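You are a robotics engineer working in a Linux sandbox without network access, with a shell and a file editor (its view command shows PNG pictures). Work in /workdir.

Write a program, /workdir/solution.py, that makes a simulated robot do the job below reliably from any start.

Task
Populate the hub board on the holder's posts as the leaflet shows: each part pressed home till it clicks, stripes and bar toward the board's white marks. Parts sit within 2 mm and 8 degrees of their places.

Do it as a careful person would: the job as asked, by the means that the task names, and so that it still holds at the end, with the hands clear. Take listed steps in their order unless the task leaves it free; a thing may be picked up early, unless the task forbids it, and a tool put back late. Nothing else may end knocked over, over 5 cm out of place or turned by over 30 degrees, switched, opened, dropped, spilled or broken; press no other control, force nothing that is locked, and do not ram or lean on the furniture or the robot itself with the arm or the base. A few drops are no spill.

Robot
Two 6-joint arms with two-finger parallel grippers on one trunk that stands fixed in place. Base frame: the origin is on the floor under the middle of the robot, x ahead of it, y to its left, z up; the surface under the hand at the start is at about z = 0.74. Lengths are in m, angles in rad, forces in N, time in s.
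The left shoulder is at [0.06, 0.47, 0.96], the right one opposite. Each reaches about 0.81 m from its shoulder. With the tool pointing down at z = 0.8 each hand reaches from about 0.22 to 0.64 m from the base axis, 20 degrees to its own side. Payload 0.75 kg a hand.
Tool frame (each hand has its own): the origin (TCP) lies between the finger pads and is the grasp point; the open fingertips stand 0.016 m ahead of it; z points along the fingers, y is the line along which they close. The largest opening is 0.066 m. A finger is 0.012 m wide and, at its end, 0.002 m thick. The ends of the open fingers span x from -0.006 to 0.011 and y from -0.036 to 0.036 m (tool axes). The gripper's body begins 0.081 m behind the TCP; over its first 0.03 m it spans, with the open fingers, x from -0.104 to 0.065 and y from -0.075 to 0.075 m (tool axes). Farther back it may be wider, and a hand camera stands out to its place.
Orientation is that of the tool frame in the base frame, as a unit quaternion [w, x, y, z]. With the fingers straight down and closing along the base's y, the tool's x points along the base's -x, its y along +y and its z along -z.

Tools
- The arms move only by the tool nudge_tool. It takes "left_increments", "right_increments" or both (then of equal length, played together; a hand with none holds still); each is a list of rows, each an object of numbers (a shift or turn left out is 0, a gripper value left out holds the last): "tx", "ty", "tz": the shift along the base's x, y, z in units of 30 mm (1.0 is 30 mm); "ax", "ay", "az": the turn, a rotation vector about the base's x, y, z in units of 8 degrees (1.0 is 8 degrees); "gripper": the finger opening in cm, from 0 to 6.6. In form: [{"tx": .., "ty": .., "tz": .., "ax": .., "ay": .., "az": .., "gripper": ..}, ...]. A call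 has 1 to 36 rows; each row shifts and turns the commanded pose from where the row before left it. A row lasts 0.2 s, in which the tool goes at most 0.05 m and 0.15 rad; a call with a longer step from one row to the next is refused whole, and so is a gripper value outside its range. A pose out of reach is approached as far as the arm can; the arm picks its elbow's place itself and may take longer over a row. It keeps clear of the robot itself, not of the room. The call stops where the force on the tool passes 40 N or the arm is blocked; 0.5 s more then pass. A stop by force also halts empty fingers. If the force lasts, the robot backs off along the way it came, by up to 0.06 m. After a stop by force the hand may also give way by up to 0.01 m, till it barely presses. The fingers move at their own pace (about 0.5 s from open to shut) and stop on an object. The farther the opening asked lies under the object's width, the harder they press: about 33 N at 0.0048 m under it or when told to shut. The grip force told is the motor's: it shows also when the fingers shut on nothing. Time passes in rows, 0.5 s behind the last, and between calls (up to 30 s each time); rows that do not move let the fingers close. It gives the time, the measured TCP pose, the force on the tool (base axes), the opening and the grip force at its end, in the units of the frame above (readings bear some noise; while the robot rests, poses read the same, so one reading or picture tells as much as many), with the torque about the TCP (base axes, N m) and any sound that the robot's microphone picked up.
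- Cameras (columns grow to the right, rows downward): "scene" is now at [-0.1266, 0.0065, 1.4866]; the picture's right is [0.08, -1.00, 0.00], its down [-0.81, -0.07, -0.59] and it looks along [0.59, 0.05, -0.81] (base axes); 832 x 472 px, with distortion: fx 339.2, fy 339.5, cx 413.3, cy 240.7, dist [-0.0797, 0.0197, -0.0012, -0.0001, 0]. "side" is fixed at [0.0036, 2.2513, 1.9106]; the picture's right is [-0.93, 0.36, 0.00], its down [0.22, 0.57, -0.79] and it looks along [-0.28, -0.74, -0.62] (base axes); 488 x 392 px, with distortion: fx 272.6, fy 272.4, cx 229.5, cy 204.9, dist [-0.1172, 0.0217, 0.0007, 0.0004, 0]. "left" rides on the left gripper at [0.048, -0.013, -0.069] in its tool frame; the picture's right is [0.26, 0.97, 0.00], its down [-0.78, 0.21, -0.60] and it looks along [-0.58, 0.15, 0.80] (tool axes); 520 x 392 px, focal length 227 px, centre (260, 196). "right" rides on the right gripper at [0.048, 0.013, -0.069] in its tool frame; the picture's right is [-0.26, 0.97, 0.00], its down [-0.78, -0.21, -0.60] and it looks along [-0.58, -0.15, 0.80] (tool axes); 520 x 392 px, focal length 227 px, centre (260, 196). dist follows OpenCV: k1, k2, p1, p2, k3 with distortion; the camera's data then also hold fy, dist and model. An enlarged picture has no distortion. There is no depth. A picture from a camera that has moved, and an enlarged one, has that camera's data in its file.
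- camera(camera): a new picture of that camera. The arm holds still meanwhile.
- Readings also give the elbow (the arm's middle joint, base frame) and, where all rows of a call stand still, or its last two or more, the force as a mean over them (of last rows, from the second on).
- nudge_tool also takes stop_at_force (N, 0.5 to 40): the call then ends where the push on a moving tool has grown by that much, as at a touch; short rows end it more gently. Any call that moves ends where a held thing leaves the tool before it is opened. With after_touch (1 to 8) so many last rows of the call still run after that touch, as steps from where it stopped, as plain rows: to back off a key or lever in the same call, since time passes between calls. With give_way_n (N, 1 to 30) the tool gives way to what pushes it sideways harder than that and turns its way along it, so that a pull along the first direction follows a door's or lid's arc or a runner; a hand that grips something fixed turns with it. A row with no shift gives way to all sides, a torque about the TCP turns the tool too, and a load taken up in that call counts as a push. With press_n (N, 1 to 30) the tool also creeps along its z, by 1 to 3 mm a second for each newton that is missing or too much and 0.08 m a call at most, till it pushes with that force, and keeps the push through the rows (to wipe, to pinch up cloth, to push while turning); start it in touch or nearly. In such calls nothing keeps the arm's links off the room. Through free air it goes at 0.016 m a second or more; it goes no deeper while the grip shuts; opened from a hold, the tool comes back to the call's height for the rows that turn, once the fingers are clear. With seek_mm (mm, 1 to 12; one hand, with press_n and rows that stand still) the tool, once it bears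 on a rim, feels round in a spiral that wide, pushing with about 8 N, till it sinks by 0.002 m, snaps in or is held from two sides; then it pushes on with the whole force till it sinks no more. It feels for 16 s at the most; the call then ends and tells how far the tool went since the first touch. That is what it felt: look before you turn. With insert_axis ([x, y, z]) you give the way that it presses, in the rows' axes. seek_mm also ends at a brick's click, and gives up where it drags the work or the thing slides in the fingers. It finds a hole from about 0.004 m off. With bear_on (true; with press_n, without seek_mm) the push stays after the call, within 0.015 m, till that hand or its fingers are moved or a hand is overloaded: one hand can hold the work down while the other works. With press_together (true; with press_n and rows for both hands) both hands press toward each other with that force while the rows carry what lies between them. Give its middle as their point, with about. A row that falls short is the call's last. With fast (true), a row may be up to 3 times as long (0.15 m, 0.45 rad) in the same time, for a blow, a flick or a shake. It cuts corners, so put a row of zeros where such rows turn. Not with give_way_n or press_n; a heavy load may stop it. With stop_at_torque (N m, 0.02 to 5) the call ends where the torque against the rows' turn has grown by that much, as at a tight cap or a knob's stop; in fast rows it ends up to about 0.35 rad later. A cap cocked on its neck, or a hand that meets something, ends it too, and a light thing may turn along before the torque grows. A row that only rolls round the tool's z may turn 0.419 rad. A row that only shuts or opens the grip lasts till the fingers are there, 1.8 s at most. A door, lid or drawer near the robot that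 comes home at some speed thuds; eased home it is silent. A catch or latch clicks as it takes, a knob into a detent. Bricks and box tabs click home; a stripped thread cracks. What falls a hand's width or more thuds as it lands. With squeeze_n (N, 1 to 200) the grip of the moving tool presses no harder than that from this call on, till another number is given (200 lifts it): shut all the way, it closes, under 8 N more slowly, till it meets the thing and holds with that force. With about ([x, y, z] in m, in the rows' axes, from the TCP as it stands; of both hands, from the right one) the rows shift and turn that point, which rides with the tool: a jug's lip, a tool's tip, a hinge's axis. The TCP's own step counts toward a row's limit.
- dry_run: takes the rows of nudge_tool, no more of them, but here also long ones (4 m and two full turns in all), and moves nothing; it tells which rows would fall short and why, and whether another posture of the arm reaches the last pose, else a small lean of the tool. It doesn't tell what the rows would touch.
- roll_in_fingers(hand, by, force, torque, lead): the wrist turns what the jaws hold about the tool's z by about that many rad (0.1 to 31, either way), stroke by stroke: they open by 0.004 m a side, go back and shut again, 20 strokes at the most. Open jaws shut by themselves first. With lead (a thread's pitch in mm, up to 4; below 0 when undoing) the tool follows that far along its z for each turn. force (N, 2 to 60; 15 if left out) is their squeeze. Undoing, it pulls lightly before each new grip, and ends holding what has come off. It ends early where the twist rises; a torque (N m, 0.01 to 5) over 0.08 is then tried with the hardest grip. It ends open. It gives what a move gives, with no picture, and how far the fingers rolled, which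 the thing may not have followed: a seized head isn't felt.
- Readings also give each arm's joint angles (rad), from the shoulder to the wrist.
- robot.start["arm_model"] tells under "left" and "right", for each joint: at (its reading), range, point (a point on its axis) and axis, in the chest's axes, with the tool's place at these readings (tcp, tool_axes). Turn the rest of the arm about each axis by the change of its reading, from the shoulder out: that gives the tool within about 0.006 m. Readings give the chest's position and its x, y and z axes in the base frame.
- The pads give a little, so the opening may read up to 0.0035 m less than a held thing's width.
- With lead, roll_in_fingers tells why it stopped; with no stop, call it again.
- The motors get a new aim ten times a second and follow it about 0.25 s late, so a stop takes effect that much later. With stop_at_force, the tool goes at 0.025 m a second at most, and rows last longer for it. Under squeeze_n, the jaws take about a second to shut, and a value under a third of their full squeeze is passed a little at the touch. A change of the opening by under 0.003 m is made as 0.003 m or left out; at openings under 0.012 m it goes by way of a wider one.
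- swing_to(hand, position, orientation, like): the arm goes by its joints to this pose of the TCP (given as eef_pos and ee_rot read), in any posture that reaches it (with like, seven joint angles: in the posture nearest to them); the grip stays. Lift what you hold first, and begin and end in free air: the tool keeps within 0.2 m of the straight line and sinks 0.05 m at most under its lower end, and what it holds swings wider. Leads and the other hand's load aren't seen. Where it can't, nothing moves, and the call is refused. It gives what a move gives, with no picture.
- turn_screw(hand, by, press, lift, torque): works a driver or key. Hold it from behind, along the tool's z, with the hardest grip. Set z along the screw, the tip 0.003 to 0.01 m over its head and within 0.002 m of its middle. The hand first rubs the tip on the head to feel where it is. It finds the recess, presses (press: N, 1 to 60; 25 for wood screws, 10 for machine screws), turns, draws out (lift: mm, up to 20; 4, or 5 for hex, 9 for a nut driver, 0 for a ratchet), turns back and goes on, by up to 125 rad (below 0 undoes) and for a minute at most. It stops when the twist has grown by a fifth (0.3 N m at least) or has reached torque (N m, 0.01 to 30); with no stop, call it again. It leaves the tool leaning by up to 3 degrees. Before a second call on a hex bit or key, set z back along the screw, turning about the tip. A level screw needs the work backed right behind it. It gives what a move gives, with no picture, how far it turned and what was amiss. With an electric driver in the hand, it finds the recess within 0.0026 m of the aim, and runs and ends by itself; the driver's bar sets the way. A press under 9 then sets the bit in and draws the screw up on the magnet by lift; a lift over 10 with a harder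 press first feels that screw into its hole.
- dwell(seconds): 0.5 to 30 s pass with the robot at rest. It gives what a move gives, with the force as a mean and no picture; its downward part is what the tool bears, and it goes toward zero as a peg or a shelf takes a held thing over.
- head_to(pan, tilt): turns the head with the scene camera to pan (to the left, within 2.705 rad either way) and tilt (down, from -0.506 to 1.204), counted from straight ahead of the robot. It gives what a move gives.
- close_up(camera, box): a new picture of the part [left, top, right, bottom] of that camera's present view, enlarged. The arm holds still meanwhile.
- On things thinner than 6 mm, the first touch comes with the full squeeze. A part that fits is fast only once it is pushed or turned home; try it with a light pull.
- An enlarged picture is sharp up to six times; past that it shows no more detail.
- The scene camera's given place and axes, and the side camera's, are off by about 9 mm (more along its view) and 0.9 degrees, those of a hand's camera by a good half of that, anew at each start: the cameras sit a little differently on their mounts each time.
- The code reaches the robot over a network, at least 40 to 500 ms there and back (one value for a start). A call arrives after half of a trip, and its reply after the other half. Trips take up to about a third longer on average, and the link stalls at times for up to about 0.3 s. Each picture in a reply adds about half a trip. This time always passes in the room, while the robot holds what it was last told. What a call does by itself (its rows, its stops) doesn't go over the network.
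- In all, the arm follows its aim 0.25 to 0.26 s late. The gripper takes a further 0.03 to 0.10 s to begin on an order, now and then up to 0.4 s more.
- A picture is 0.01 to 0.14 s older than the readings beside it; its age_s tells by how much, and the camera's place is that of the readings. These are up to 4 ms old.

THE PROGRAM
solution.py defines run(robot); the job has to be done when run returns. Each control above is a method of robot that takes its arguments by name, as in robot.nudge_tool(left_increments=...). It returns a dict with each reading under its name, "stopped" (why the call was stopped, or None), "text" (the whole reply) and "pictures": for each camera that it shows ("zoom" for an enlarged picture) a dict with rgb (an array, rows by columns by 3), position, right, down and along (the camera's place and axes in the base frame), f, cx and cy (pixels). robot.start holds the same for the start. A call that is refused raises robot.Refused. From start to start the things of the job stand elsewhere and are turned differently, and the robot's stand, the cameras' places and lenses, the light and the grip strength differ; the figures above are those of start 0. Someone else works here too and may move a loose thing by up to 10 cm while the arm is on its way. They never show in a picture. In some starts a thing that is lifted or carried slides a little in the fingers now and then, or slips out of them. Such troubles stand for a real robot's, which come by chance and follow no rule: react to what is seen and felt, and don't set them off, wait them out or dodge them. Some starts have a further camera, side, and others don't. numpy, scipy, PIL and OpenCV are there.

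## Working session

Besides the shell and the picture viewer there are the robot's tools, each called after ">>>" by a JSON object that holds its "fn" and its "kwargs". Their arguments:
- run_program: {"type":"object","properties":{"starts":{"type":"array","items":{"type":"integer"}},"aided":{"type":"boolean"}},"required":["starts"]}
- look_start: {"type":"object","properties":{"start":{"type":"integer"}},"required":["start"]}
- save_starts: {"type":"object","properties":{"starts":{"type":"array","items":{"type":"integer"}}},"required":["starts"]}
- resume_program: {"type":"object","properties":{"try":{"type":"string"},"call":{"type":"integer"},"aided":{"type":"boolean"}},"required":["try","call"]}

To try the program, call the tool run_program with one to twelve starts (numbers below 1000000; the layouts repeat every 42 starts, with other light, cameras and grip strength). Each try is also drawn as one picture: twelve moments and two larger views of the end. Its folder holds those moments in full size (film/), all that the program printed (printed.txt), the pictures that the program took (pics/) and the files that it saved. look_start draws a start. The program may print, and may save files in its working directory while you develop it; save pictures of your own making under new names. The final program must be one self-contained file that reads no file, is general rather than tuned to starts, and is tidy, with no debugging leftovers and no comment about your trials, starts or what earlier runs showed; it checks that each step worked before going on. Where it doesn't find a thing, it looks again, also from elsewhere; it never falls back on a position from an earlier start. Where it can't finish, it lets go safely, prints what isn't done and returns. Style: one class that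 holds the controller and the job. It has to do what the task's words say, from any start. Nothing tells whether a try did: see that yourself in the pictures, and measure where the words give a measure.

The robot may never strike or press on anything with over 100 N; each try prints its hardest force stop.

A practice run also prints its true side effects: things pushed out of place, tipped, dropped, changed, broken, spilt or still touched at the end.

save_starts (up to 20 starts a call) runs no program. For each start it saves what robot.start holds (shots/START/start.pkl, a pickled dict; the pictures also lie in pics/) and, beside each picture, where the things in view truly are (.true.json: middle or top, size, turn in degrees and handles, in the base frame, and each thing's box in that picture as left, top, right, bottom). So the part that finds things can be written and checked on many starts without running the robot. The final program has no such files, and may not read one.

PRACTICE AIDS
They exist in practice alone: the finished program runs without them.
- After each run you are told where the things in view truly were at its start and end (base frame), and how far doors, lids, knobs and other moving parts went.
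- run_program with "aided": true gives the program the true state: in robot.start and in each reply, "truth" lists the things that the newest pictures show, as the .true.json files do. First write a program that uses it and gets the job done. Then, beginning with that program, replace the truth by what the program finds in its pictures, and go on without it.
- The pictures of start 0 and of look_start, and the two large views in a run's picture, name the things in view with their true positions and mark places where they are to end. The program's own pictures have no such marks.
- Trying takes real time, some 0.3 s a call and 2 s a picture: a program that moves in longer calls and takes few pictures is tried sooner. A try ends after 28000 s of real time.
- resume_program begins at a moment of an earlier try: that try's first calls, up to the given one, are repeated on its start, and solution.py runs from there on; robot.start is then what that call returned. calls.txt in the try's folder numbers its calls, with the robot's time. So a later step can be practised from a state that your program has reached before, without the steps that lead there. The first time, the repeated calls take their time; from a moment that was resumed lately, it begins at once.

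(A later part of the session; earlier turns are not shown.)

```bash
cd /workdir && cat src/g_parts.py
```

```text
    def views_of_hold(self, hand, watched=None):
        """Views of a held part from the hand's own camera and from the other's, the latter lined up on the fingers."""
        arm = self.arms[hand]
        point = middle_of(arm.part.kind, self.tool(hand) @ arm.part.hold)
        pictures = [self.picture(hand, point, 46)]
        if watched:
            watched.screens = self.screens(HANDS)
            offset, found = register(view_of(watched, point, 25), finger_model(arm.gap), self.tool(hand), 3)
            watched.camera = shift(-offset * (found > 4)) @ watched.camera
            pictures.append(watched)
        return [view_of(picture, point, 25, aim) for picture, aim in zip(pictures, (.1, .5))]

    def fit_hold(self, hand, views, from_below=False):
        """Find how a part sits in a hand; true if the views show that clearly.

        How the coil is turned about its axis shows only from below; other views leave that as it is.
        """
        arm, tool = self.arms[hand], self.tool(hand)
        kind, hold = arm.part.kind, arm.part.hold
        model, spread, blind = part_model(kind), doubt([.06, .2, .06], [1.5, .4, 1.5], tool), kind == 'coil' and not from_below
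        rolls = np.arange(0, np.pi, .2) if from_below else np.arange(-.6, .7, .3) if PARTS[kind].round and not blind else [0.]
        pivots, rolls = grid(np.arange(-.72, .73, .08), rolls)
        near = about(spin(EY, pivots), TIP - 3 * EZ) @ hold @ spin(EZ, rolls)
        spread[:3, :3] += .2 ** 2 * rolls.any() * np.outer(*[(tool @ hold)[:3, 2]] * 2)
        for guesses, reach in ((near, 4), (hold_guesses(kind, arm.gap), 9)):
            T = np.concatenate([[tool @ hold], search(model, tool @ guesses, views, reach, keep=8)])
            fits = refine(model, np.concatenate([T, T[:3] @ spin(EZ, np.pi)]), views, doubt=spread)
            fit = max(fits, key=lambda fit: fit.score - norm(middle_of(kind, fit.pose) - middle_of(kind, tool @ hold))
                      - 4 * norm(twist(inverse(tool @ hold) @ fit.pose) * [1, 1, not from_below]))
            if fit.share > .42:
                arm.part.hold = inverse(tool) @ fit.pose @ spin(EZ, -blind * twist(inverse(tool @ hold) @ fit.pose)[2])
                return True
        return False

    def check_hold(self, hand):
        """Measure a hand's hold, with the other hand's help if need be; true if that succeeds."""
        part = self.arms[hand].part
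        made_out = self.fit_hold(hand, self.views_of_hold(hand))
        for _ in range(2):
            if not made_out:
                made_out = self.fit_hold(hand, self.views_of_hold(hand, self.watch(hand)))
                self.setbacks += not made_out
        if made_out and part.kind == 'coil':
            return self.fit_hold(hand, self.views_of_hold(hand, self.show_pins(hand)), True)
        return made_out

    def show_pins(self, hand):
        """Turn a held part's pins toward the other hand's camera, and take a picture of them."""
        other, part = OTHER[hand], self.arms[hand].part
        around, slant = grid(np.arange(12) * np.pi / 6, (.55, .7))
        views = self.mount(other) @ spin(EX, .4) @ shift(150 * EZ) @ spin(EZ, around) @ spin(EX, slant)
        meeting = self.plan_meeting(hand, hold_set(views, 0., 0.), 0)
        if meeting is None:
            raise RuntimeError(f'the pins of the {part.kind} cannot be looked at')
        self.make_room(hand, meeting.q, 50)
        self.travel(hand, meeting.q)
        T = self.tool(hand) @ part.hold
        self.travel(other, self.solve(other, T @ inverse(meeting.offer.hold)), 66)
        return self.picture(other, middle_of(part.kind, T), 46)

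    def make_room(self, hand, q, distance):
        """Park the other arm if it is within some distance of where this one is to go."""
        if self.apart(hand, q) < distance:
            self.park(OTHER[hand])

    def watch(self, hand, marks=()):
        """A picture, by the other hand, of the part that this one holds and of some further places."""
        arm = self.arms[hand]
        kind, T = arm.part.kind, self.tool(hand) @ arm.part.hold
        pins = np.array([(x, y, -3.) for x, y in PARTS[kind].pins])[[0, 1, -2, -1]]
        marks = np.vstack([apply(T, np.vstack([pins, np.outer((.2, .5, .8), PARTS[kind].size[2] * EZ)])), *marks])
        return self.look(middle_of(kind, T), 46, [self.lens(hand)], (135, 170, 210), (.3, .5, .75), marks)

    # ------------------------------------------------------------ planning

    def open_seats(self):
        """The seats still to fill, in the leaflet's order and within a step from the robot's middle outward."""
        side = self.plates['mat'][1, 3]
        return [seat for step in STEPS for seat in sorted(step, key=lambda seat: abs(side - seat[1])) if seat not in self.filled]

    def seat_poses(self, seat):
        return [self.plates['board'] @ seat_pose(seat) @ spin(EZ, i * np.pi) for i in range(PARTS[seat[0]].turns)]

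    def rate_at_seat(self, hand, holds, seat, clearance=1.6):
        """The holds by which a hand can press a part home, with the way round that it then sits."""
        holds = with_cost(holds, pressing_cost(holds) + 7 * wobbly(seat[0], holds.width), index=np.arange(len(holds.cost)))
        return joined([self.rate(hand, with_cost(holds, 0., way_round=np.full(len(holds.cost), i)), T, clearance)
                       for i, T in enumerate(self.seat_poses(seat))])

    def takers(self, seat):
        """For each hand, a varied choice of the holds by which it can press a part home."""
        rated = {hand: self.rate_at_seat(hand, upright_holds(seat[0]), seat) for hand in HANDS}
        return {hand: subset(holds, self.cheapest(holds.cost, 700, 4.)) for hand, holds in rated.items()}

    def plan_pick(self, part, seat, takers, relay):
        """The cheapest way to bring a loose part to a seat: its cost, and the hand and the hold to begin with.

        Relay is the cost of laying the part down once more on the way.
        """
        self.map_room(part)
        plans = [Record(cost=np.inf)]
        for hand in HANDS:
            picks = self.rate(hand, picking_holds(part.kind, part.pose), part.pose)
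            cost, direct = picks.cost + relay, self.rate_at_seat(hand, picks, seat)
            np.minimum.at(cost, direct.index, direct.cost)
            covered = apply(inverse(picks.hold), TIP - 4 * EZ)[:, 2] - 3 * picks.hold[:, 2, 2]
            sample = np.concatenate([self.cheapest(picks.cost + k * covered, 8, 2.5) for k in (1.2, .5, .2, 0)])
            for i in sample if len(takers[OTHER[hand]].cost) else ():
                if picks.cost[i] + HANDOVER_COST < cost.min():
                    onward = takers[OTHER[hand]].cost + crossing_cost(picks.hold[i], picks.width[i], takers[OTHER[hand]])
                    cost[i] = min(cost[i], picks.cost[i] + HANDOVER_COST + np.sort(onward)[:3].mean())
            plans += [Record(cost=cost[i], hand=hand, part=part, pick=subset(picks, i), rough=False) for i in self.cheapest(cost)]
        if min(plan.cost for plan in plans) > relay + 6:
            plans.append(self.plan_lift(part, relay))
        self.map_room()
        return min(plans, key=lambda plan: plan.cost)

    def plan_lift(self, part, relay=0.):
        """The cheapest way to lift a loose part only to lay it down elsewhere."""
        self.map_room(part)
        plans = [Record(cost=np.inf)]
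        for rough, hand in product((False, True), HANDS):
            if not rough or min(plan.cost for plan in plans) > relay + 8:
                picks = self.rough_picks(hand, part) if rough else self.rate(hand, picking_holds(part.kind, part.pose), part.pose)
                plans += [Record(cost=picks.cost[i] + relay, hand=hand, part=part, pick=subset(picks, i), rough=rough)
                          for i in self.cheapest(picks.cost)]
        self.map_room()
        return min(plans, key=lambda plan: plan.cost)

    def rough_picks(self, hand, part):
        """Grips from any side on a part that is hard to get at, found by varying the best ones again and again."""
        points, centre = hull_points(part.kind), apply(part.pose, PARTS[part.kind].size[2] / 2 * EZ)
        tools = shift(centre) @ level_tools(np.arange(24) * np.pi / 12, np.arange(-1, 1.1, .2)) @ shift(-TIP)
        for spread in (1.4, 1.2, 1., 1., .7, .5, .3):
            steps = self.random.normal(0, spread, (1600, 6))
            tools = self.random.choice(tools, len(steps)) @ about(shift(2.5 * steps[:, :3]) @ turn(.1 * steps[:, 3:]), TIP)
            across = apply(inverse(tools) @ part.pose, points)[..., 1]
            tools, width = tools @ shift(np.outer((across.max(1) + across.min(1)) / 2, EY)), np.ceil(np.ptp(across, axis=1))
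            holds, room = inverse(tools) @ part.pose, np.tile(headroom(self.reliefs[3], tools, FINE_BODY_SKIN) / 2, (2, 1))
            for w in np.unique(width):
                room[0, width == w] = headroom(self.reliefs[0], tools[width == w], finger_skin(w - 1, 7.))
            skew = 1 - np.abs(holds[:, 1, :3]).max(1)
            cost = (5 + strain(hand, self.solve(hand, tools)) + 15 * skew + 12 * tools[:, 2, 1] ** 2
                    + 30 / (bite(part.kind, holds)[0] + .1) + 3 * np.maximum(2 - room, 0).sum(0))
            best = np.argsort(cost)[:50]
            picks = Record(tool=tools[best], hold=holds[best], width=width[best], cost=cost[best], travel=np.full(50, 6.))
            tools = picks.tool
        return with_cost(picks, np.where(room[:, best].min(0) > -2.5, 0, np.inf))

    def plan_meeting(self, giver, offers, standoff=STANDOFF):
        """Where the hands best meet, and by which of the holds on offer the other one comes to the part; or None."""
        taker, part = OTHER[giver], self.arms[giver].part
        x, y, z = grid(self.plates['mat'][0, 3] - np.array([110, 70]), (-45, 0, 45), (795, 820, 850, 880))
        T = pose(Rotation.random(9000, self.random).as_matrix(), np.c_[x, y, z][self.random.integers(len(x), size=9000)])

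        def postures(hand, tools):
            (near, near_cost), (far, far_cost) = (self.in_free_air(hand, tools @ shift(-back * EZ)) for back in (0, standoff))
            cost = (near_cost + far_cost) / 2 + .15 * np.abs(near - self.arms[hand].q).max(1)
            return near, far, np.where(np.abs(near - far).max(1) < .6, cost, np.inf)
        q, _, cost = postures(giver, T @ inverse(part.hold))
        live, plans = cost < 3, []
        T, q, cost = T[live], q[live], cost[live] + (T[live, 2, 3] - 795) / 50
        for offer in (subset(offers, i) for i in self.cheapest(offers.cost, 14, 1.)):
            near, far, total = postures(taker, T @ inverse(offer.hold))
            total += offer.cost + cost
            total[(self.apart(taker, near, q, 3) < 3) | (self.apart(taker, far, q) < 14)] = np.inf
            plans += [Record(cost=total[i], offer=offer, q=q[i]) for i in self.cheapest(total)]
        return min(plans, key=lambda plan: plan.cost, default=None)

    def free_places(self):
        """A few level, open places in front of the holder, the best first."""
        mat = self.plates['mat']
        u, v = grid(np.arange(-200, 201, 8), np.arange(-135, 1, 8))
        places = apply(mat, np.c_[u, v, 0 * u])
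        places[:, 2] = height_at(self.ground, places)
        radii = np.array([9, 13, 18, 24, 30])
        around = places[:, None, None] + radii[:, None, None] * direction(np.arange(18) * np.pi / 9)
        rise = height_at(self.reliefs[3], around) - places[:, 2, None, None]
        room = np.cumprod((rise < .5).all(2), 1).sum(1) * (height_at(self.ground, around[:, :2]) > places[:, 2, None, None] - .5).all((1, 2))
        cost = np.where((room > 1) & (height_at(self.reliefs[12], places) < np.minimum(places[:, 2], FOAM_TOP) + 1), -room, np.inf)
        return [places[i] for y in (-70, 0, 70) for i in self.cheapest(cost + norm(places[:, :2] - (370, y)) / 50)]

    # ------------------------------------------------------------ handling the parts

    def pick_up(self, plan):
        """Take a loose part, after a last look at it from the hand that comes for it."""
        hand, part, pick, arm = plan.hand, plan.part, plan.pick, self.arms[plan.hand]
        up = unit(EZ - pick.tool[:3, 1] * pick.tool[2, 1])
        self.travel(hand, self.solve(hand, shift(35 * up) @ pick.tool), pick.width + 18)
        point = middle_of(part.kind, part.pose)
        fit = track(part_model(part.kind), part.pose, [view_of(self.picture(hand, point, 50), point, 25, .05)], 5,
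                    doubt([.03, .03, .06], [2.5, 2.5, .15]), EZ)
        self.loose = [other for other in self.loose if other is not part]
        self.losses.append((part.kind, point))
        self.map_room()
        if fit.share < .45:
            raise RuntimeError(f'a {part.kind} is not where it was')
        T = shift(middle_of(part.kind, fit.pose) - point) @ about(spin(EZ, twist(fit.pose @ inverse(part.pose))[2]), point) @ pick.tool
        T[2, 3] = pick.tool[2, 3]
        self.close_on(hand, T, pick.width, pick.travel, -12 * up, plan.rough,
                      GENTLE if wobbly(part.kind, pick.width) else FIRM)
        hold = inverse(self.tool(hand)) @ fit.pose
        hold[1, 3] -= apply(hold, PARTS[part.kind].size[2] / 2 * EZ)[1] * (not plan.rough)
        arm.part = Record(kind=part.kind, hold=hold, known=False if plan.rough else None)
        self.losses.pop()
        self.withdraw(hand, 38 * EZ)

    def plan_rest(self, hand, attitudes):
        """A few ways for a hand to let its part go at each of the open places, in any of these attitudes."""
        part, plans, drops = self.arms[hand].part, [], np.repeat((.5, 2.5, 6.), len(attitudes))
        lowest = apply(attitudes, hull_points(part.kind))[..., 2].min(1)
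        for place in self.free_places():
            T = np.tile(shift(place - middle_of(part.kind, attitudes) * [1, 1, 0] - np.outer(lowest, EZ)) @ attitudes, (3, 1, 1))
            holds = with_cost(subset(one_hold(part.kind, part.hold), np.zeros(len(T), int)), drops, pose=T)
            holds = self.rate(hand, holds, shift(np.outer(drops, EZ)) @ T)
            plans += [subset(holds, i) for i in self.cheapest(holds.cost, 6, 4.)]
        return plans

    def put_down(self, hand):
        """Lay the held part at an open place, turned so that it is easy to bring to its seat from there."""
        part = self.arms[hand].part
        if part.known is None:
            self.fit_hold(hand, self.views_of_hold(hand))
        seat = max((seat for seat in self.open_seats() + SEATS if seat[0] == part.kind), key=lambda seat: seat not in self.filled)
        attitudes, takers = resting_attitudes(part.kind), self.takers(seat)
        stable = np.abs(attitudes[:, 2, 2]) > .5 if part.kind == 'chip' else attitudes[:, 2, 2] < .5
        plans = self.plan_rest(hand, attitudes[stable])
        plans = plans or self.plan_rest(hand, pose(Rotation.random(2000, self.random).as_matrix()))
        if not plans:
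            raise RuntimeError(f'there is no room to put a {part.kind} down')
        plan = min(plans, key=lambda plan: plan.cost + self.plan_pick(Record(kind=part.kind, pose=plan.pose), seat, takers,
                                                                      2 * RELAY_COST).cost)
        self.travel(hand, self.solve(hand, shift(30 * EZ) @ plan.tool))
        self.settle(hand, shift(7 * EZ) @ plan.tool, -8 * EZ, 1.5)
        self.come_in(hand, plan.tool, -8 * EZ)
        self.losses.append((part.kind, middle_of(part.kind, plan.pose)))
        self.let_go(hand, plan.travel)
        self.withdraw(hand, 35 * EZ)
        found, _ = self.examine(self.losses[-1][1], [part.kind])
        if found:
            self.losses.pop()
            self.loose.append(found)
            self.map_room()

    def hand_over(self, giver, meeting):
        """Let the other hand take the held part by a hold that suits its seat."""
        taker, part, offer = OTHER[giver], self.arms[giver].part, meeting.offer
        self.make_room(giver, meeting.q, 50)
        self.travel(giver, meeting.q)
        self.grip(giver, 0)
        goal = self.tool(giver) @ part.hold @ inverse(offer.hold)
        self.travel(taker, self.solve(taker, goal @ shift(-STANDOFF * EZ)), offer.width + 16)
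        self.follow(taker, [self.straight(taker, self.tool(taker), goal @ shift(-28 * EZ))], 12.)
        self.grip(taker, offer.width + 16)
        picture = self.picture(taker, middle_of(part.kind, self.tool(giver) @ part.hold), 46)
        seen_from = picture.camera
        part.known = self.fit_hold(giver, self.views_of_hold(giver, picture))
        T = self.tool(giver) @ part.hold
        takers = subset(meeting.takers, norm(twist(inverse(goal) @ T @ inverse(meeting.takers.hold))) < .45)
        cost = takers.cost + crossing_cost(part.hold, self.arms[giver].gap + 1, takers)
        cost += 3 * norm(twist(inverse(goal) @ T @ inverse(takers.hold))) + strain(taker, self.solve(taker, T @ inverse(takers.hold)))
        if not part.known or cost.min(initial=np.inf) == np.inf:
            self.withdraw(taker, -40 * goal[:3, 2])
            raise RuntimeError(f'a {part.kind} cannot be handed over as it is held')
        offer, T = subset(takers, cost.argmin()), seen_from @ inverse(picture.camera) @ T
        goal = T @ inverse(offer.hold)
        self.close_on(taker, goal, offer.width, 7, 11 * goal[:3, 2])
        self.arms[taker].part = Record(kind=part.kind, hold=inverse(self.tool(taker)) @ T, known=None)
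        self.arms[taker].part.hold[1, 3] = offer.hold[1, 3]
        self.let_go(giver, 6)
        self.draw_apart(giver)

    # ------------------------------------------------------------ seating a part

    def measure_at_seat(self, hand, seat):
        """Measure the board and the held part in the same two views; true if the part is made out."""
        arm, model, (width, depth, height) = self.arms[hand], board_model(self.filled), PARTS[seat[0]].size
        holes = apply(self.seat_poses(seat)[0], np.array([(x, y, 1.) for x, y in PARTS[seat[0]].pins[:2]]))
        arm.squeeze = FIRM
        self.grip(hand, 0)
        if arm.gap < 1.5:
            raise RuntimeError(f'a {seat[0]} has slipped out')
        views = self.views_of_hold(hand, self.watch(hand, holes))
        body = placed(self.tool(hand) @ arm.part.hold, [box_solid(np.array([-width, width, -depth, depth, 0, 2 * height]) / 2)])
        beside = [Record(**{**vars(view), 'screens': view.screens + placed(inverse(view.camera), body)}) for view in views]
        fit = track(model, self.plates['board'], beside, 4, doubt([.002, .002, .02], [3, 3, .8]), EZ)
        if fit.share < .42:
            self.withdraw(hand, 30 * EZ)
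            self.park(hand)
            self.sight_holder()
            self.plates['board'] = self.board_home()
            self.map_room()
            raise RuntimeError('the board is not where it was')
        self.plates['board'], self.plates['holder'] = fit.pose, fit.pose @ shift((HOLDER_TOP - BOARD_ON_POSTS) * EZ)
        self.map_room()
        for view, print_view in zip(views, beside):
            view.camera, view.doubt = shift(-register(print_view, model, fit.pose, 1.)[0]) @ view.camera, .08
        return self.fit_hold(hand, views)

    def feel_in(self, hand, home, wander):
        """Tap the pins on the board, correcting each tap by the last, until they drop into their holes."""
        arm = self.arms[hand]
        length = pin_length(arm.part.kind)
        for gain in (.6, .5, .45, .4, .4, .35, .35, .35):
            aside = np.r_[self.random.normal(0, wander, 2), 0]
            self.come_in(hand, shift(aside + (length - TAP_DEPTH) * EZ) @ home @ inverse(arm.part.hold), -(TAP_DEPTH + 4) * EZ, 0)
            error = apply(self.tool(hand) @ arm.part.hold, -length * EZ) - home[:3, 3]
            if error[2] < -1.6:
                return
            arm.bias = arm.bias - np.r_[(error - aside)[:2] * gain, error[2] > .6]

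    def press(self, hand, point, way):
        """Press straight down with a point of the tool, step by step, till there is a snap or it has sunk by way."""
        arm, snaps = self.arms[hand], self.snaps
        q, start = arm.q, apply(self.tool(hand), point)
        give = -jacobian(hand, q + arm.calibration[:6], point)[2] / STIFFNESS
        for force in range(8, 52, 3):
            self.send(hand, [q + force * give], rest=1)
            moved = apply(self.tool(hand), point) - start
            if self.snaps > snaps or norm(arm.force) > 36 or moved[2] < -way or norm(moved[:2]) > 2.5:
                break
        self.send(hand, [arm.q], rest=1)

    def work_in(self, hand, seat, option):
        """Bring the held part over its seat, feel it into its holes and press it till it is home."""
        arm, snaps, length, presses, pressed = self.arms[hand], self.snaps, pin_length(seat[0]), 0, False
        self.travel(hand, self.solve(hand, shift(28 * EZ) @ option.tool))
        self.come_in(hand, shift((length + 5) * EZ) @ option.tool, -7 * EZ)
        for attempt in range(12):
            made_out = self.measure_at_seat(hand, seat)
            home = self.seat_poses(seat)[option.way_round]
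            offset = inverse(home) @ self.tool(hand) @ arm.part.hold
            tips = apply(offset, -length * EZ)
            entered = tips[2] < -1.2 and norm(tips[:2]) < 1
            if self.snaps > snaps or made_out and entered and pressed and presses > 1 and offset[2, 3] < .4:
                return
            if not (made_out or entered):
                raise RuntimeError(f'the held {seat[0]} is not made out')
            pressed = entered and not pressed and abs(twist(offset)[2]) < (.25 if PARTS[seat[0]].round else .09)
            if pressed:
                self.press(hand, arm.part.hold[:3, 3], offset[2, 3] + 1)
                presses += 1
            elif tips[2] < -1:
                self.withdraw(hand, (6 - tips[2]) * EZ)
            elif option.way_round in self.rate_at_seat(hand, one_hold(seat[0], arm.part.hold), seat, -.3).way_round:
                hover = shift((length + 2.2) * EZ) @ home @ inverse(arm.part.hold)
                self.make_room(hand, self.solve(hand, hover), 8)
                self.settle(hand, hover, -8 * EZ, 1.1)
                self.feel_in(hand, home, .05 * attempt + .01)
            else:
                break
            if self.snaps > snaps:
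                return
        raise RuntimeError(f'a {seat[0]} does not go into its holes')

    def insert(self, hand, seat, option):
        """Seat the held part and let it go."""
        snaps = self.snaps
        try:
            self.work_in(hand, seat, option)
        except RuntimeError:
            if self.snaps == snaps:
                raise
        self.filled += (seat,)
        self.map_room()
        self.let_go(hand, option.travel)
        self.withdraw(hand, 32 * EZ)

    def advance(self, seat):
        """Take the next step toward filling a seat; true once it is filled."""
        if seat in self.filled:
            return True
        kind, hand, relay = seat[0], self.carrier(), RELAY_COST + 3 * min(self.setbacks, 3)
        if hand is None:
            self.search_for(kind)
            takers = self.takers(seat)
            plans = [self.plan_pick(part, seat, takers, relay) for part in self.loose if part.kind == kind]
            plan = min(plans, key=lambda plan: plan.cost, default=Record(cost=np.inf))
            if plan.cost == np.inf:
                raise RuntimeError(f'no {kind} is within reach')
            return self.pick_up(plan)
        part = self.arms[hand].part
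        if part.known is None:
            part.known = self.check_hold(hand)
        if part.known and part.kind == kind:
            options = self.rate_at_seat(hand, one_hold(kind, part.hold), seat, .2)
            takers = self.rate_at_seat(OTHER[hand], upright_holds(kind), seat)
            offers = with_cost(takers, crossing_cost(part.hold, self.arms[hand].gap + 1, takers))
            if options.cost.min(initial=np.inf) < min(offers.cost.min(initial=np.inf) + HANDOVER_COST, relay) + 3:
                return self.insert(hand, seat, subset(options, options.cost.argmin()))
            meeting = self.plan_meeting(hand, offers)
            if meeting:
                meeting.takers = takers
                return self.hand_over(hand, meeting)
        self.setbacks += .5
        return self.put_down(hand)

    # ------------------------------------------------------------ the whole job

    def bring_near(self):
        """Take the next step toward moving the parts that the growing board would cut off; true when none is left."""
        if self.carrier():
            return self.put_down(self.carrier())
        board, filled, plans = self.plates['board'], self.filled, []
        for part in self.loose if self.setbacks < 5 else ():
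            if apply(inverse(self.plates['holder']), part.pose[:3, 3])[1] > -40:
                last = max(i for i, step in enumerate(STEPS) if any(seat[0] == part.kind for seat in step))
                self.plates['board'], self.filled = self.board_home(), tuple(sum(STEPS[:last + 1], []))
                later = self.plan_lift(part).cost
                self.plates['board'], self.filled = board, filled
                plan = self.plan_lift(part)
                plans += [plan] if later > max(9, plan.cost + 2) else []
        return self.pick_up(min(plans, key=lambda plan: plan.cost)) if plans else True

    def stand_clear(self):
        """Take the next step toward having both hands empty and parked; true once they are."""
        hand = self.carrier()
        if hand:
            return self.lower_board(hand) if self.arms[hand].part.kind == 'board' else self.put_down(hand)
        self.park_both()
        return True

    def recover(self):
        """After a setback, find out what the hands still hold, and bring them clear of each other and of the table."""
        for hand, arm in self.arms.items():
            if arm.part is not None:
                self.grip(hand, 0)
                if arm.gap > 1.5:
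                    arm.part.known = arm.part.known and None
                    continue
                if arm.part.kind == 'board':
                    self.plates['board'] = self.tool(hand) @ arm.part.hold
                    self.plates['board'][2, 3] = BOARD_ON_RISERS
                else:
                    self.losses.append((arm.part.kind, apply(self.tool(hand), TIP)))
            if arm.pinching or arm.part is not None:
                self.let_go(hand, 5)
        if norm(apply(self.tool('left'), TIP) - apply(self.tool('right'), TIP)) < STANDOFF - 15:
            self.draw_apart(OTHER[self.carrier() or 'left'])
        for hand, arm in self.arms.items():
            if self.lowest(hand, arm.q) < SAFE_HEIGHT - 25:
                self.make_room(hand, self.solve(hand, shift(30 * EZ) @ self.tool(hand)), 5)
                self.withdraw(hand, 30 * EZ)

    def persist(self, tries, step, *arguments):
        """Repeat a step until it tells that its aim is met, recovering from what goes wrong."""
        self.setbacks, trouble = 0, None
        for _ in range(tries):
            try:
                if trouble:
                    self.recover()
                trouble = None
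                if step(*arguments):
                    return
            except (RuntimeError, self.robot.Refused) as error:
                self.setbacks, trouble = self.setbacks + 1, error
        raise RuntimeError(trouble or 'a step took too many tries')

    def assemble(self):
        """Do the whole job, or as much of it as can be done."""
        try:
            self.persist(4, self.calibrate)
            self.persist(4, self.survey, set(PARTS), .17)
            self.persist(24, self.bring_near)
            self.persist(16, self.mount_board)
            self.persist(4, self.survey, set(PARTS), .12)
            self.persist(24, self.bring_near)
            for seat in self.open_seats():
                self.persist(36, self.advance, seat)
        except RuntimeError as trouble:
            print(f"Not done, as {trouble}: {', '.join(seat[0] for seat in SEATS if seat not in self.filled)}.")
        try:
            self.persist(8, self.stand_clear)
        except RuntimeError as trouble:
            print(f'The hands are not clear, as {trouble}.')


def run(robot):
    HubAssembler(robot).assemble()
```

```bash
cd /workdir && cat src/c_vision.py
```

```text
# ---------------------------------------------------------------- pictures
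# A picture has rgb, a camera matrix K and the camera's pose. A view is a piece of it, seen square on
# and scaled to mm at a point of interest, with its edge elements.

def project(picture, points):
    p = apply(inverse(picture.camera), points) @ picture.K.T
    return p[..., :2] / p[..., 2:]


def on_plane(picture, pixels, height):
    rays = np.c_[pixels, np.ones(len(pixels))] @ (picture.camera[:3, :3] @ np.linalg.inv(picture.K)).T
    return picture.camera[:3, 3] + rays * (height - picture.camera[2, 3]) / rays[:, 2:]


def warp(picture, matrix, size, rgb=None):
    """The picture resampled by a map from new to old pixels, and where it has content."""
    rgb = picture.rgb.astype(np.float32) if rgb is None else rgb
    image = cv2.warpPerspective(rgb, matrix, size, flags=cv2.INTER_CUBIC | cv2.WARP_INVERSE_MAP,
                                borderMode=cv2.BORDER_REPLICATE)
    inside = cv2.warpPerspective(np.ones(rgb.shape[:2], np.uint8), matrix, size,
                                 flags=cv2.INTER_NEAREST | cv2.WARP_INVERSE_MAP)
    return np.clip(image, 0, 255), cv2.erode(inside, np.ones((7, 7)))


def from_above(picture, plane, size):
    """A map of the picture on a plane, one pixel to the mm, with the plane's origin in its middle."""
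    T = inverse(picture.camera) @ plane @ shift(np.r_[-np.array(size) / 2, 0])
    return warp(picture, picture.K @ T[:3, [0, 1, 3]], size)


def colour_match(rgb, colour):
    """From 1 where pixels have this colour to -1 where they do not."""
    r, g, b = np.moveaxis(rgb, -1, 0)
    total = r + g + b + 30
    value = {'red': lambda: np.minimum((r - g) / total - .17, .1 - (g - b) / total) / .04,
             'copper': lambda: np.minimum((r - g) / total - .12, (g - b) / total - .05) / .04,
             'blue': lambda: ((b - g) / total - .22) / .06,
             'mat': lambda: ((b - r) / total - .07) / .04,
             'yellow': lambda: np.minimum((g - b) / total - .15, (r - g) / total + .03) / .04,
             'green': lambda: ((g - np.maximum(r, b)) / total - .04) / .04,
             'black': lambda: np.log(330 / total) / .3}[colour]()
    return np.clip(value, -1, 1)


def view_of(picture, point, half=22., doubt=.4):
    """The view of what lies within half of a point; doubt tells how far its aim may be off."""
    centre, n = picture.camera[:3, 3], 352
    camera, distance, pitch = frame(point - centre, picture.camera[:3, 0], centre), norm(point - centre), 2 * half / n
    K = np.array([[distance / pitch, 0, n / 2 - .5], [0, distance / pitch, n / 2 - .5], [0, 0, 1]])
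    density, rgb = picture.K[0, 0] / K[0, 0], picture.rgb.astype(np.float32)
    if density > 1.2:
        rgb = cv2.GaussianBlur(rgb, (0, 0), .45 * density)
    image, inside = warp(picture, picture.K @ (inverse(picture.camera) @ camera)[:3, :3] @ np.linalg.inv(K), (n, n), rgb)
    blur = max(1., 1 / density)
    smooth = cv2.GaussianBlur(np.sqrt(image + 8), (0, 0), .9 * blur)
    gx, gy = (cv2.Sobel(smooth, -1, a, 1 - a) / 8 for a in (1, 0))
    xx, yy, xy = (gx * gx).sum(2), (gy * gy).sum(2), (gx * gy).sum(2)
    slope = np.sqrt(np.hypot(xx - yy, 2 * xy))
    row, column = np.nonzero((slope > .03 / blur) & (inside > 0))
    normal = direction(.5 * np.arctan2(2 * xy, xx - yy)[row, column])[:, :2]
    far_before, before, peak, after, far_after = (
        map_coordinates(slope, [row + o * normal[:, 1], column + o * normal[:, 0]], order=1)
        for o in (-3.5 * blur, -1, 0, 1, 3.5 * blur))
    sharp = (peak - np.minimum(far_before, far_after)) * blur
    keep = (peak > before) & (peak >= after) & (sharp > max(.05, 3 * np.median(slope) * blur)) & (sharp > .45 * peak * blur)
    offset = (before - after) / (2 * (before + after - 2 * peak) - 1e-9)
    points = (np.c_[column, row] + offset[:, None] * normal - n / 2 + .5) * pitch
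    return Record(camera=camera, distance=distance, half=half, pitch=pitch, image=image.astype(np.uint8), inside=inside,
                  points=np.vstack([points[keep], (999, 999)]), normals=np.vstack([normal[keep], (1, 0)]),
                  strength=np.r_[np.sqrt(np.minimum(sharp[keep] / .25, 1)), 0], trees={}, doubt=doubt,
                  screens=placed(inverse(camera), picture.screens))


def sample(view, layer, uv):
    index = np.clip(((uv + view.half) / view.pitch).astype(int), 0, len(layer) - 1)
    return layer[index[..., 1], index[..., 0]]


def in_view(view, points):
    seen = apply(inverse(view.camera), points)
    return seen[..., :2] / seen[..., 2:] * view.distance


def within(corners, points, margin):
    """Whether points of a plane lie in the hull of some corners, widened by a margin."""
    sides = ConvexHull(corners).equations
    return (points @ sides[:, :2].T + sides[:, 2]).max(1) < margin


def busyness(view, points):
    """The length of the edges round each point, as far as they do not all run the same way."""
    weight = np.exp(-cdist(in_view(view, points), view.points, 'sqeuclidean') / 72) * view.strength * view.pitch
    return weight.sum(1) - np.abs(weight @ (view.normals @ [1, 1j]) ** 2)


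def in_sight(view, uv):
    return (np.abs(uv).max(-1) < view.half) * sample(view, view.inside, uv)


def nearest_edge(view, uv, normals, scale):
    """Distance to, and index of, the view's nearest edge element of like direction."""
    def key(p, n):
        return np.concatenate([p, scale * (n[..., :1] ** 2 - n[..., 1:] ** 2), 2 * scale * n[..., :1] * n[..., 1:]], -1)
    if scale not in view.trees:
        view.trees[scale] = cKDTree(key(view.points, view.normals))
    distance, index = view.trees[scale].query(key(uv, normals), distance_upper_bound=2 * scale)
    return np.minimum(distance, 99), np.minimum(index, len(view.points) - 1)


def behind_solids(solids, points, rays):
    """Whether the rays from these points run into one of a model's solids."""
    hidden, skin = np.zeros(points.shape[:-1], bool), .12
    rays = np.where(np.abs(rays) < 1e-6, 1e-6, rays)
    for x, y, bottom, top, a, b in solids:
        p = points - np.float32([x, y, (bottom + top) / 2])
        halves = {2: (top - bottom) / 2, 0: a, 1: b} if b else {2: (top - bottom) / 2}
        spans = [(-p[..., i] / rays[..., i], (half - skin) / np.abs(rays[..., i])) for i, half in halves.items()]
        if not b:
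            flat = (rays[..., :2] ** 2).sum(-1)
            middle = -(p * rays)[..., :2].sum(-1) / flat
            square = middle ** 2 - ((p[..., :2] ** 2).sum(-1) - (a - skin) ** 2) / flat
            spans.append((middle, np.sign(square) * np.sqrt(np.abs(square))))
        hidden |= np.min([m + w for m, w in spans], 0) > np.maximum(np.max([m - w for m, w in spans], 0), 0)
    return hidden


def behind_screens(screens, eye, points, skin=.25):
    """Whether points are hidden from an eye by a convex screen such as a finger."""
    rays = (points - eye).astype(np.float32)
    hidden = np.zeros(rays.shape[:-1], bool)
    for normals, offsets in screens:
        slope = rays @ normals.T.astype(np.float32)
        cut = (offsets - skin - eye @ normals.T).astype(np.float32) / np.where(np.abs(slope) < 1e-6, 1e-6, slope)
        hidden |= np.minimum(np.where(slope > 0, cut, 9).min(-1), .994) > np.where(slope < 0, cut, 0).max(-1)
    return hidden


def draw(model, T, view):
    """Places, normals, visible weights and camera coordinates of a model's edges at the poses T."""
    edges, local = model.edges, (inverse(view.camera) @ T).astype(np.float32)
    rays = inverse(local)[:, None, :3, 3].astype(np.float32) - edges[:, :3]
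    points = edges[:, :3] + edges[:, 6:7] * unit(np.cross(edges[:, 3:6], rays))
    seen = points @ local[:, :3, :3].transpose(0, 2, 1) + local[:, None, :3, 3]
    tangent = edges[:, 3:6] @ local[:, :3, :3].transpose(0, 2, 1)
    uv = seen[..., :2] / seen[..., 2:]
    along = tangent[..., :2] - uv * tangent[..., 2:]
    hidden = behind_solids(model.solids, points, rays) | behind_screens(view.screens, ORIGIN, seen)
    weight = edges[:, 7] * norm(along) * ~hidden
    facing = (unit(edges[model.plain:, :3] * [1, 1, 0]) * unit(rays[:, model.plain:])).sum(-1)
    weight[:, model.plain:] *= np.clip(3 * facing - .6, 0, 1)
    return uv * view.distance, unit(along)[..., ::-1] * [-1, 1], weight, seen


def paint_score(model, T, views):
    """How well the model's patches of colour agree with the views; white and dim count against the first patch."""
    score = np.zeros(len(T))
    for view in views:
        local, base = inverse(view.camera) @ T, None
        for colour, weight, patch in model.paint:
            seen, normals = apply(local, patch[:, :3]), patch[:, 3:] @ local[:, :3, :3].transpose(0, 2, 1)
            uv = seen[..., :2] / seen[..., 2:] * view.distance
            facing = np.maximum(-(normals * unit(seen)).sum(-1) - .2, 0)
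            facing = facing * in_sight(view, uv) * ~behind_screens(view.screens, ORIGIN, seen, -.4)
            rgb = sample(view, view.image, uv).astype(float)
            level = np.log(rgb.min(-1) + 10)
            if base is None:
                match, base = colour_match(rgb, colour), ((facing * level).sum(1) + 1.2) / (facing.sum(1) + .3)
            else:
                match = np.clip((level - base[:, None] - .45) / .3, -1, 1)
                match = match if colour == 'white' else -2 * np.maximum(match, 0)
            score += weight * (facing * match).sum(1) / np.maximum(facing.sum(1), .15 * len(patch))
    return score


def refine(model, T, views, widths=(1, 1, .6, .6, .35, .35, .2, .2), doubt=None):
    """Draw the poses T onto the views' edges; doubt is their covariance (turn, then shift).

    The results come best first, each with its score and the share of its edges that were found.
    """
    start, T, n = T, T.copy(), 6 + 2 * len(views)
    prior = np.diag(np.r_[np.zeros(6), np.repeat([(.15 / view.doubt) ** 2 for view in views], 2)])
    prior = np.tile(prior, (len(T), 1, 1))
    if doubt is not None:
        prior[:, :6, :6] = .15 ** 2 * np.linalg.inv(doubt)
    state = np.zeros((len(T), n))
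    for width in np.multiply(widths, max(views[0].pitch / .15, 1)):
        middle = apply(T, model.middle)
        state[:, :6] = np.c_[twist(T @ inverse(start)), middle - apply(start, model.middle)]
        A, b = prior + np.diag([20.] * 3 + [.5] * (n - 3)), -(prior @ state[..., None])[..., 0]
        found = total = 0
        for i, view in enumerate(views):
            uv, normals, weight, seen = draw(model, T, view)
            uv = uv + state[:, None, 6 + 2 * i:8 + 2 * i]
            weight = weight * in_sight(view, uv)
            distance, index, use = np.full(weight.shape, 99.), np.zeros(weight.shape, int), weight > 0
            distance[use], index[use] = nearest_edge(view, uv[use], normals[use], max(1.5 * width, .4))
            pull = np.exp(-.5 * (distance / width) ** 2) * view.strength[index] * weight
            across = np.concatenate([normals, -(normals * uv).sum(-1, keepdims=True) / view.distance], -1)
            across = across * view.distance / seen[..., 2:] @ view.camera[:3, :3].T
            J = np.zeros(weight.shape + (n,))
            J[..., :3], J[..., 3:6] = np.cross(apply(view.camera, seen) - middle[:, None], across), across
            J[..., 6 + 2 * i:8 + 2 * i] = normals
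            A += (J * pull[..., None]).transpose(0, 2, 1) @ J
            b += np.einsum('hn,hnj->hj', pull * ((view.points[index] - uv) * normals).sum(-1), J)
            found, total = found + pull.sum(1), total + weight.sum(1)
        step = np.linalg.solve(A, b[..., None])[..., 0]
        T, state = shift(step[:, 3:6]) @ about(turn(step[:, :3]), middle) @ T, state + step
    score = found - .25 * total + paint_score(model, T, views) - 20 * np.einsum('hi,hij,hj->h', state, prior, state)
    return [Record(pose=T[i], score=score[i], share=found[i] / (total[i] + 1e-6), length=total[i])
            for i in np.argsort(-score)]


def search(model, T, views, reach, cell=.75, keep=16):
    """The most promising of the poses T, each shifted by up to reach to where it fits best."""
    k = int(np.ceil(reach / cell))
    steps = np.stack(grid(*[np.arange(-k, k + 1)] * 3), -1)
    steps = steps[norm(steps) <= k]
    scores = -.1 * norm(steps).astype(np.float32)
    for view in views:
        n = int(2 * view.half / cell)
        uv = np.stack(np.meshgrid(*[(np.arange(n) + .5) * cell - view.half] * 2), -1)
        shape, turns = (8, n, n, 2), direction(np.arange(8) * np.pi / 8)[:, None, None, :2]
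        distance, index = nearest_edge(view, np.broadcast_to(uv, shape), np.broadcast_to(turns, shape), cell * 4 / 3)
        field = (np.exp(-.5 * (distance / cell) ** 2) * view.strength[index] - .3) * in_sight(view, uv)
        field = np.pad(field.astype(np.float32), ((0, 0), (k, k), (k, k)))
        windows = np.lib.stride_tricks.sliding_window_view(field, (2 * k + 1,) * 2, (1, 2)).reshape(8 * n * n, -1)
        uv, normals, weight, _ = draw(model, T, view)
        i, j = np.nonzero(weight * (np.abs(uv).max(-1) < view.half))
        x, y = np.clip(((uv[i, j] + view.half) / cell).astype(int), 0, n - 1).T
        way = np.round(np.arctan2(normals[i, j, 1], normals[i, j, 0]) * 8 / np.pi).astype(int) % 8
        template = sparse.csr_matrix((weight[i, j].astype(np.float32), (i, (way * n + y) * n + x)), (len(T), 8 * n * n))
        x, y = np.round(steps @ view.camera[:3, :2]).astype(int).T + k
        scores = scores + (template @ windows)[:, y * (2 * k + 1) + x]
    T = shift(steps[scores.argmax(1)] * cell) @ T
    chosen = []
    for i in np.argsort(-scores.max(1) - paint_score(model, T, views))[:40 * keep]:
        if len(chosen) < keep and all(np.sum(T[i, :3, :3] * T[j, :3, :3]) < 2.92 for j in chosen):
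            chosen.append(i)
    return T[chosen]


def register(view, model, T, reach):
    """The shift of a view, across its line of sight, by which a model shows in it; and the edge length found."""
    uv, normals, weight, _ = (a[0] for a in draw(model, T[None], view))
    use = weight * in_sight(view, uv) > 0
    uv, normals, weight = uv[use], normals[use], weight[use]
    cell = max(.25, reach / 7)
    steps = np.stack(grid(*[np.arange(-reach, reach + .01, cell)] * 2), -1)[:, None]
    distance, index = nearest_edge(view, uv + steps, np.broadcast_to(normals, (len(steps),) + uv.shape), 2 * cell)
    offset = steps[np.argmax(np.exp(-.5 * (distance / cell) ** 2) * view.strength[index] @ weight), 0]
    for width in (cell, cell / 2, cell / 2, .15 + cell / 9, .1 + cell / 9):
        distance, index = nearest_edge(view, uv + offset, normals, max(2 * width, .4))
        pull = np.exp(-.5 * (distance / width) ** 2) * view.strength[index] * weight
        error = ((view.points[index] - uv - offset) * normals).sum(1)
        offset = offset + np.linalg.solve(normals.T * pull @ normals + .2 * np.eye(2), normals.T @ (pull * error))
    return view.camera[:3, :2] @ offset, np.linalg.eigvalsh(normals.T * pull @ normals)[0]


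def track(model, T, views, reach, doubt, normal=None):
    """The fit next to a pose, which first slides, in the plane with this normal, to where the first view shows it."""
    offset, ray = register(views[0], model, T, reach)[0], views[0].camera[:3, 2]
    if normal is not None:
        offset = offset - ray * (offset @ normal) / (ray @ normal)
    return refine(model, np.array([shift(offset) @ T, T]), views, doubt=doubt)[0]


def identify(views, point, kinds, leaning):
    """The best fit of a part of one of these kinds that lies, or may also lean, near a point."""
    fits = [Record(score=-np.inf, share=0)]
    for kind in kinds:
        colour, model, T = PARTS[kind].colour, part_model(kind), resting_attitudes(kind)
        if not colour or max((colour_match(view.image.astype(float), colour) > 0).mean() for view in views) > .003:
            if leaning:
                T = np.concatenate([T, pose(Rotation.random(1500, random_state=0).as_matrix())])
            fit = refine(model, search(model, shift(point - middle_of(kind, T)) @ T, views, 9), views)[0]
            fits.append(Record(kind=kind, pose=fit.pose, score=fit.score / len(views), share=fit.share))
    return max(fits, key=lambda fit: fit.score)


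def dark_spots(picture, radius):
    level = np.log(picture.rgb.astype(np.float32).sum(2) + 20)
    level = cv2.GaussianBlur(level, (0, 0), max(.7, .45 * radius))
    disc = cv2.getStructuringElement(cv2.MORPH_ELLIPSE, (2 * int(2 * radius) + 3,) * 2)
    depth = cv2.morphologyEx(level, cv2.MORPH_CLOSE, disc) - level
    floor = np.maximum(3 * cv2.blur(depth, (int(16 * radius) + 1,) * 2), .22)
    y, x = np.add(np.nonzero(((depth == cv2.dilate(depth, np.ones((3, 3)))) & (depth > floor))[3:-3, 3:-3]), 3)
    sides = ((depth[y, x - 1], depth[y, x + 1]), (depth[y - 1, x], depth[y + 1, x]))
    return np.c_[x, y] + np.stack([(a - b) / (2 * (a + b - 2 * depth[y, x]) - 1e-6) for a, b in sides], -1)


def find_holes(picture, holes, plate):
    """The camera's pose in the frame of a plate that lies roughly as given, from its pattern of holes."""
    local = Record(camera=inverse(plate) @ picture.camera, K=picture.K)
    spots = dark_spots(picture, .7 * picture.K[0, 0] / inverse(local.camera)[2, 3])
    flat = on_plane(local, spots, 0)[:, :2]
    flat, guesses, best = flat[norm(flat) < 110], [], None
    if len(flat) < 12:
        return None
    for angle, scale in product(np.radians(np.arange(-9, 10, 1.5)), np.arange(.82, 1.19, .03)):
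        pattern = scale * apply(spin(EZ, angle), holes)
        steps = (flat[:, None] - pattern[:, :2]).reshape(-1, 2)
        cells = (steps[np.abs(steps).max(1) < 40] // 2 + 20).astype(int) @ [40, 1]
        votes = cv2.blur(np.bincount(cells, minlength=1600).reshape(40, 40).astype(np.float32), (2, 2))
        peaks = (votes * (votes == cv2.dilate(votes, np.ones((9, 9))))).ravel()
        guesses += [(peaks[i], pattern + np.r_[2 * np.array(divmod(i, 40)) - 40, 0]) for i in np.argsort(-peaks)[:3]]
    tree, seen_from = cKDTree(spots), inverse(local.camera)
    for _, pattern in sorted(guesses, key=lambda guess: -guess[0])[:60]:
        uv, r, t = project(local, pattern), twist(seen_from)[:, None], seen_from[:3, 3:].copy()
        for gate in (7, 5, 4, 3, 2, 1.2, 1.2):
            distance, index = tree.query(uv)
            near = distance < gate
            if near.sum() < 12:
                break
            _, r, t = cv2.solvePnP(holes[near], spots[index[near]], picture.K, None, r, t, True)
            uv = cv2.projectPoints(holes, r, t, picture.K, None)[0][:, 0]
        else:
            score = np.exp(-2 * distance ** 2).sum()
            if score > (best.score if best else .6 * len(holes)):
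                best = Record(score=score, camera=inverse(shift(t[:, 0]) @ turn(r[:, 0])), centre=holes[near].mean(0))
    return best


def find_corners(picture, colour, size, near, extent=(800, 640)):
    """The corners of a rectangle of this colour and size that lies in the plane of the pose near, or None."""
    image, inside = from_above(picture, near, extent)
    mask = cv2.morphologyEx(((colour_match(image, colour) > 0) * inside).astype(np.uint8), cv2.MORPH_OPEN, np.ones((3, 3)))
    mask, found = cv2.morphologyEx(mask, cv2.MORPH_CLOSE, np.ones((5, 5))), []
    for contour in cv2.findContours(mask, cv2.RETR_EXTERNAL, cv2.CHAIN_APPROX_NONE)[0]:
        centre, sides, angle = cv2.minAreaRect(contour)
        quarters = round(angle / 90)
        sides = np.roll(sides, quarters)
        misfit = np.abs(sides / size - 1).max()
        if misfit < .13:
            found.append((misfit, shift([*centre, 0]) @ spin(EZ, np.radians(angle - 90 * quarters)), sides, contour[:, 0]))
    if not found:
        return None
    _, T, sides, contour = min(found, key=lambda plate: plate[0])
    points, lines = apply(inverse(T), np.c_[contour, 0 * contour[:, 0]])[:, :2], []
    for axis, sign in ((1, -1), (0, 1), (1, 1), (0, -1)):
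        along, out = points[:, 1 - axis], sign * points[:, axis]
        slope, level = grid(np.linspace(-.06, .06, 41), sides[axis] / 2 - np.arange(0, 14, .5))
        best = np.argmax(np.exp(-(out - level[:, None] - slope[:, None] * along) ** 2).sum(1))
        lines.append(np.r_[np.roll([sign, -slope[best]], axis), -level[best] - .5])
    corners = np.cross(np.roll(lines, 1, 0), lines)
    return apply(near @ shift(np.r_[-np.array(extent) / 2, 0]) @ T, corners / corners[:, 2:] - EZ)


def plate_pose(corners):
    return frame(EZ, corners[1] + corners[2] - corners[0] - corners[3], corners.mean(0))


def camera_by_corners(picture, seen, true):
    """The pose from which a picture was taken, given where it seems to show some corners and where they are."""
    start = inverse(picture.camera)
    _, r, t = cv2.solvePnP(true, project(picture, seen), picture.K, None, twist(start)[:, None], start[:3, 3:].copy(), True)
    return inverse(shift(t[:, 0]) @ turn(r[:, 0]))


def find_clutter(picture, mat, size):
    """The outlines of large things that lie on the table beside the mat."""
    image, inside = from_above(picture, mat, size)
    u, v = np.abs(np.meshgrid(*[np.arange(n) - n / 2 for n in size]))
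    beside = (inside > 0) & (u > MAT_SIZE[0] / 2 + 8) & (v < 215)
    level = np.log(cv2.GaussianBlur(image, (0, 0), 2) + 15)
    level -= np.median(level[beside & (u < MAT_SIZE[0] / 2 + 70)], 0)
    mask = (beside & (np.ptp(level, axis=2) > .35)).astype(np.uint8)
    mask = cv2.morphologyEx(cv2.morphologyEx(mask, cv2.MORPH_OPEN, np.ones((7, 7))), cv2.MORPH_CLOSE, np.ones((5, 5)))
    contours = [c[:, 0] for c in cv2.findContours(mask, cv2.RETR_EXTERNAL, cv2.CHAIN_APPROX_SIMPLE)[0] if cv2.contourArea(c) > 1500]
    return [apply(mat, np.c_[c - np.array(size) / 2, 0 * c[:, 0]]) for c in contours]


def odd_spots(picture, plane, size):
    """A map of how much each place on a plane differs from the lines of background that run through it."""
    image, inside = from_above(picture, plane, size)
    level = np.log(cv2.GaussianBlur(image, (0, 0), .8) + 15)
    level = level + 1.5 * (level - level.mean(2, keepdims=True))
    odd = np.min([norm(level - median_filter(level, shape)) for shape in ((51, 1, 1), (1, 51, 1))], 0)
    return cv2.GaussianBlur(np.minimum(odd, .5) * inside, (0, 0), 2.5)
```

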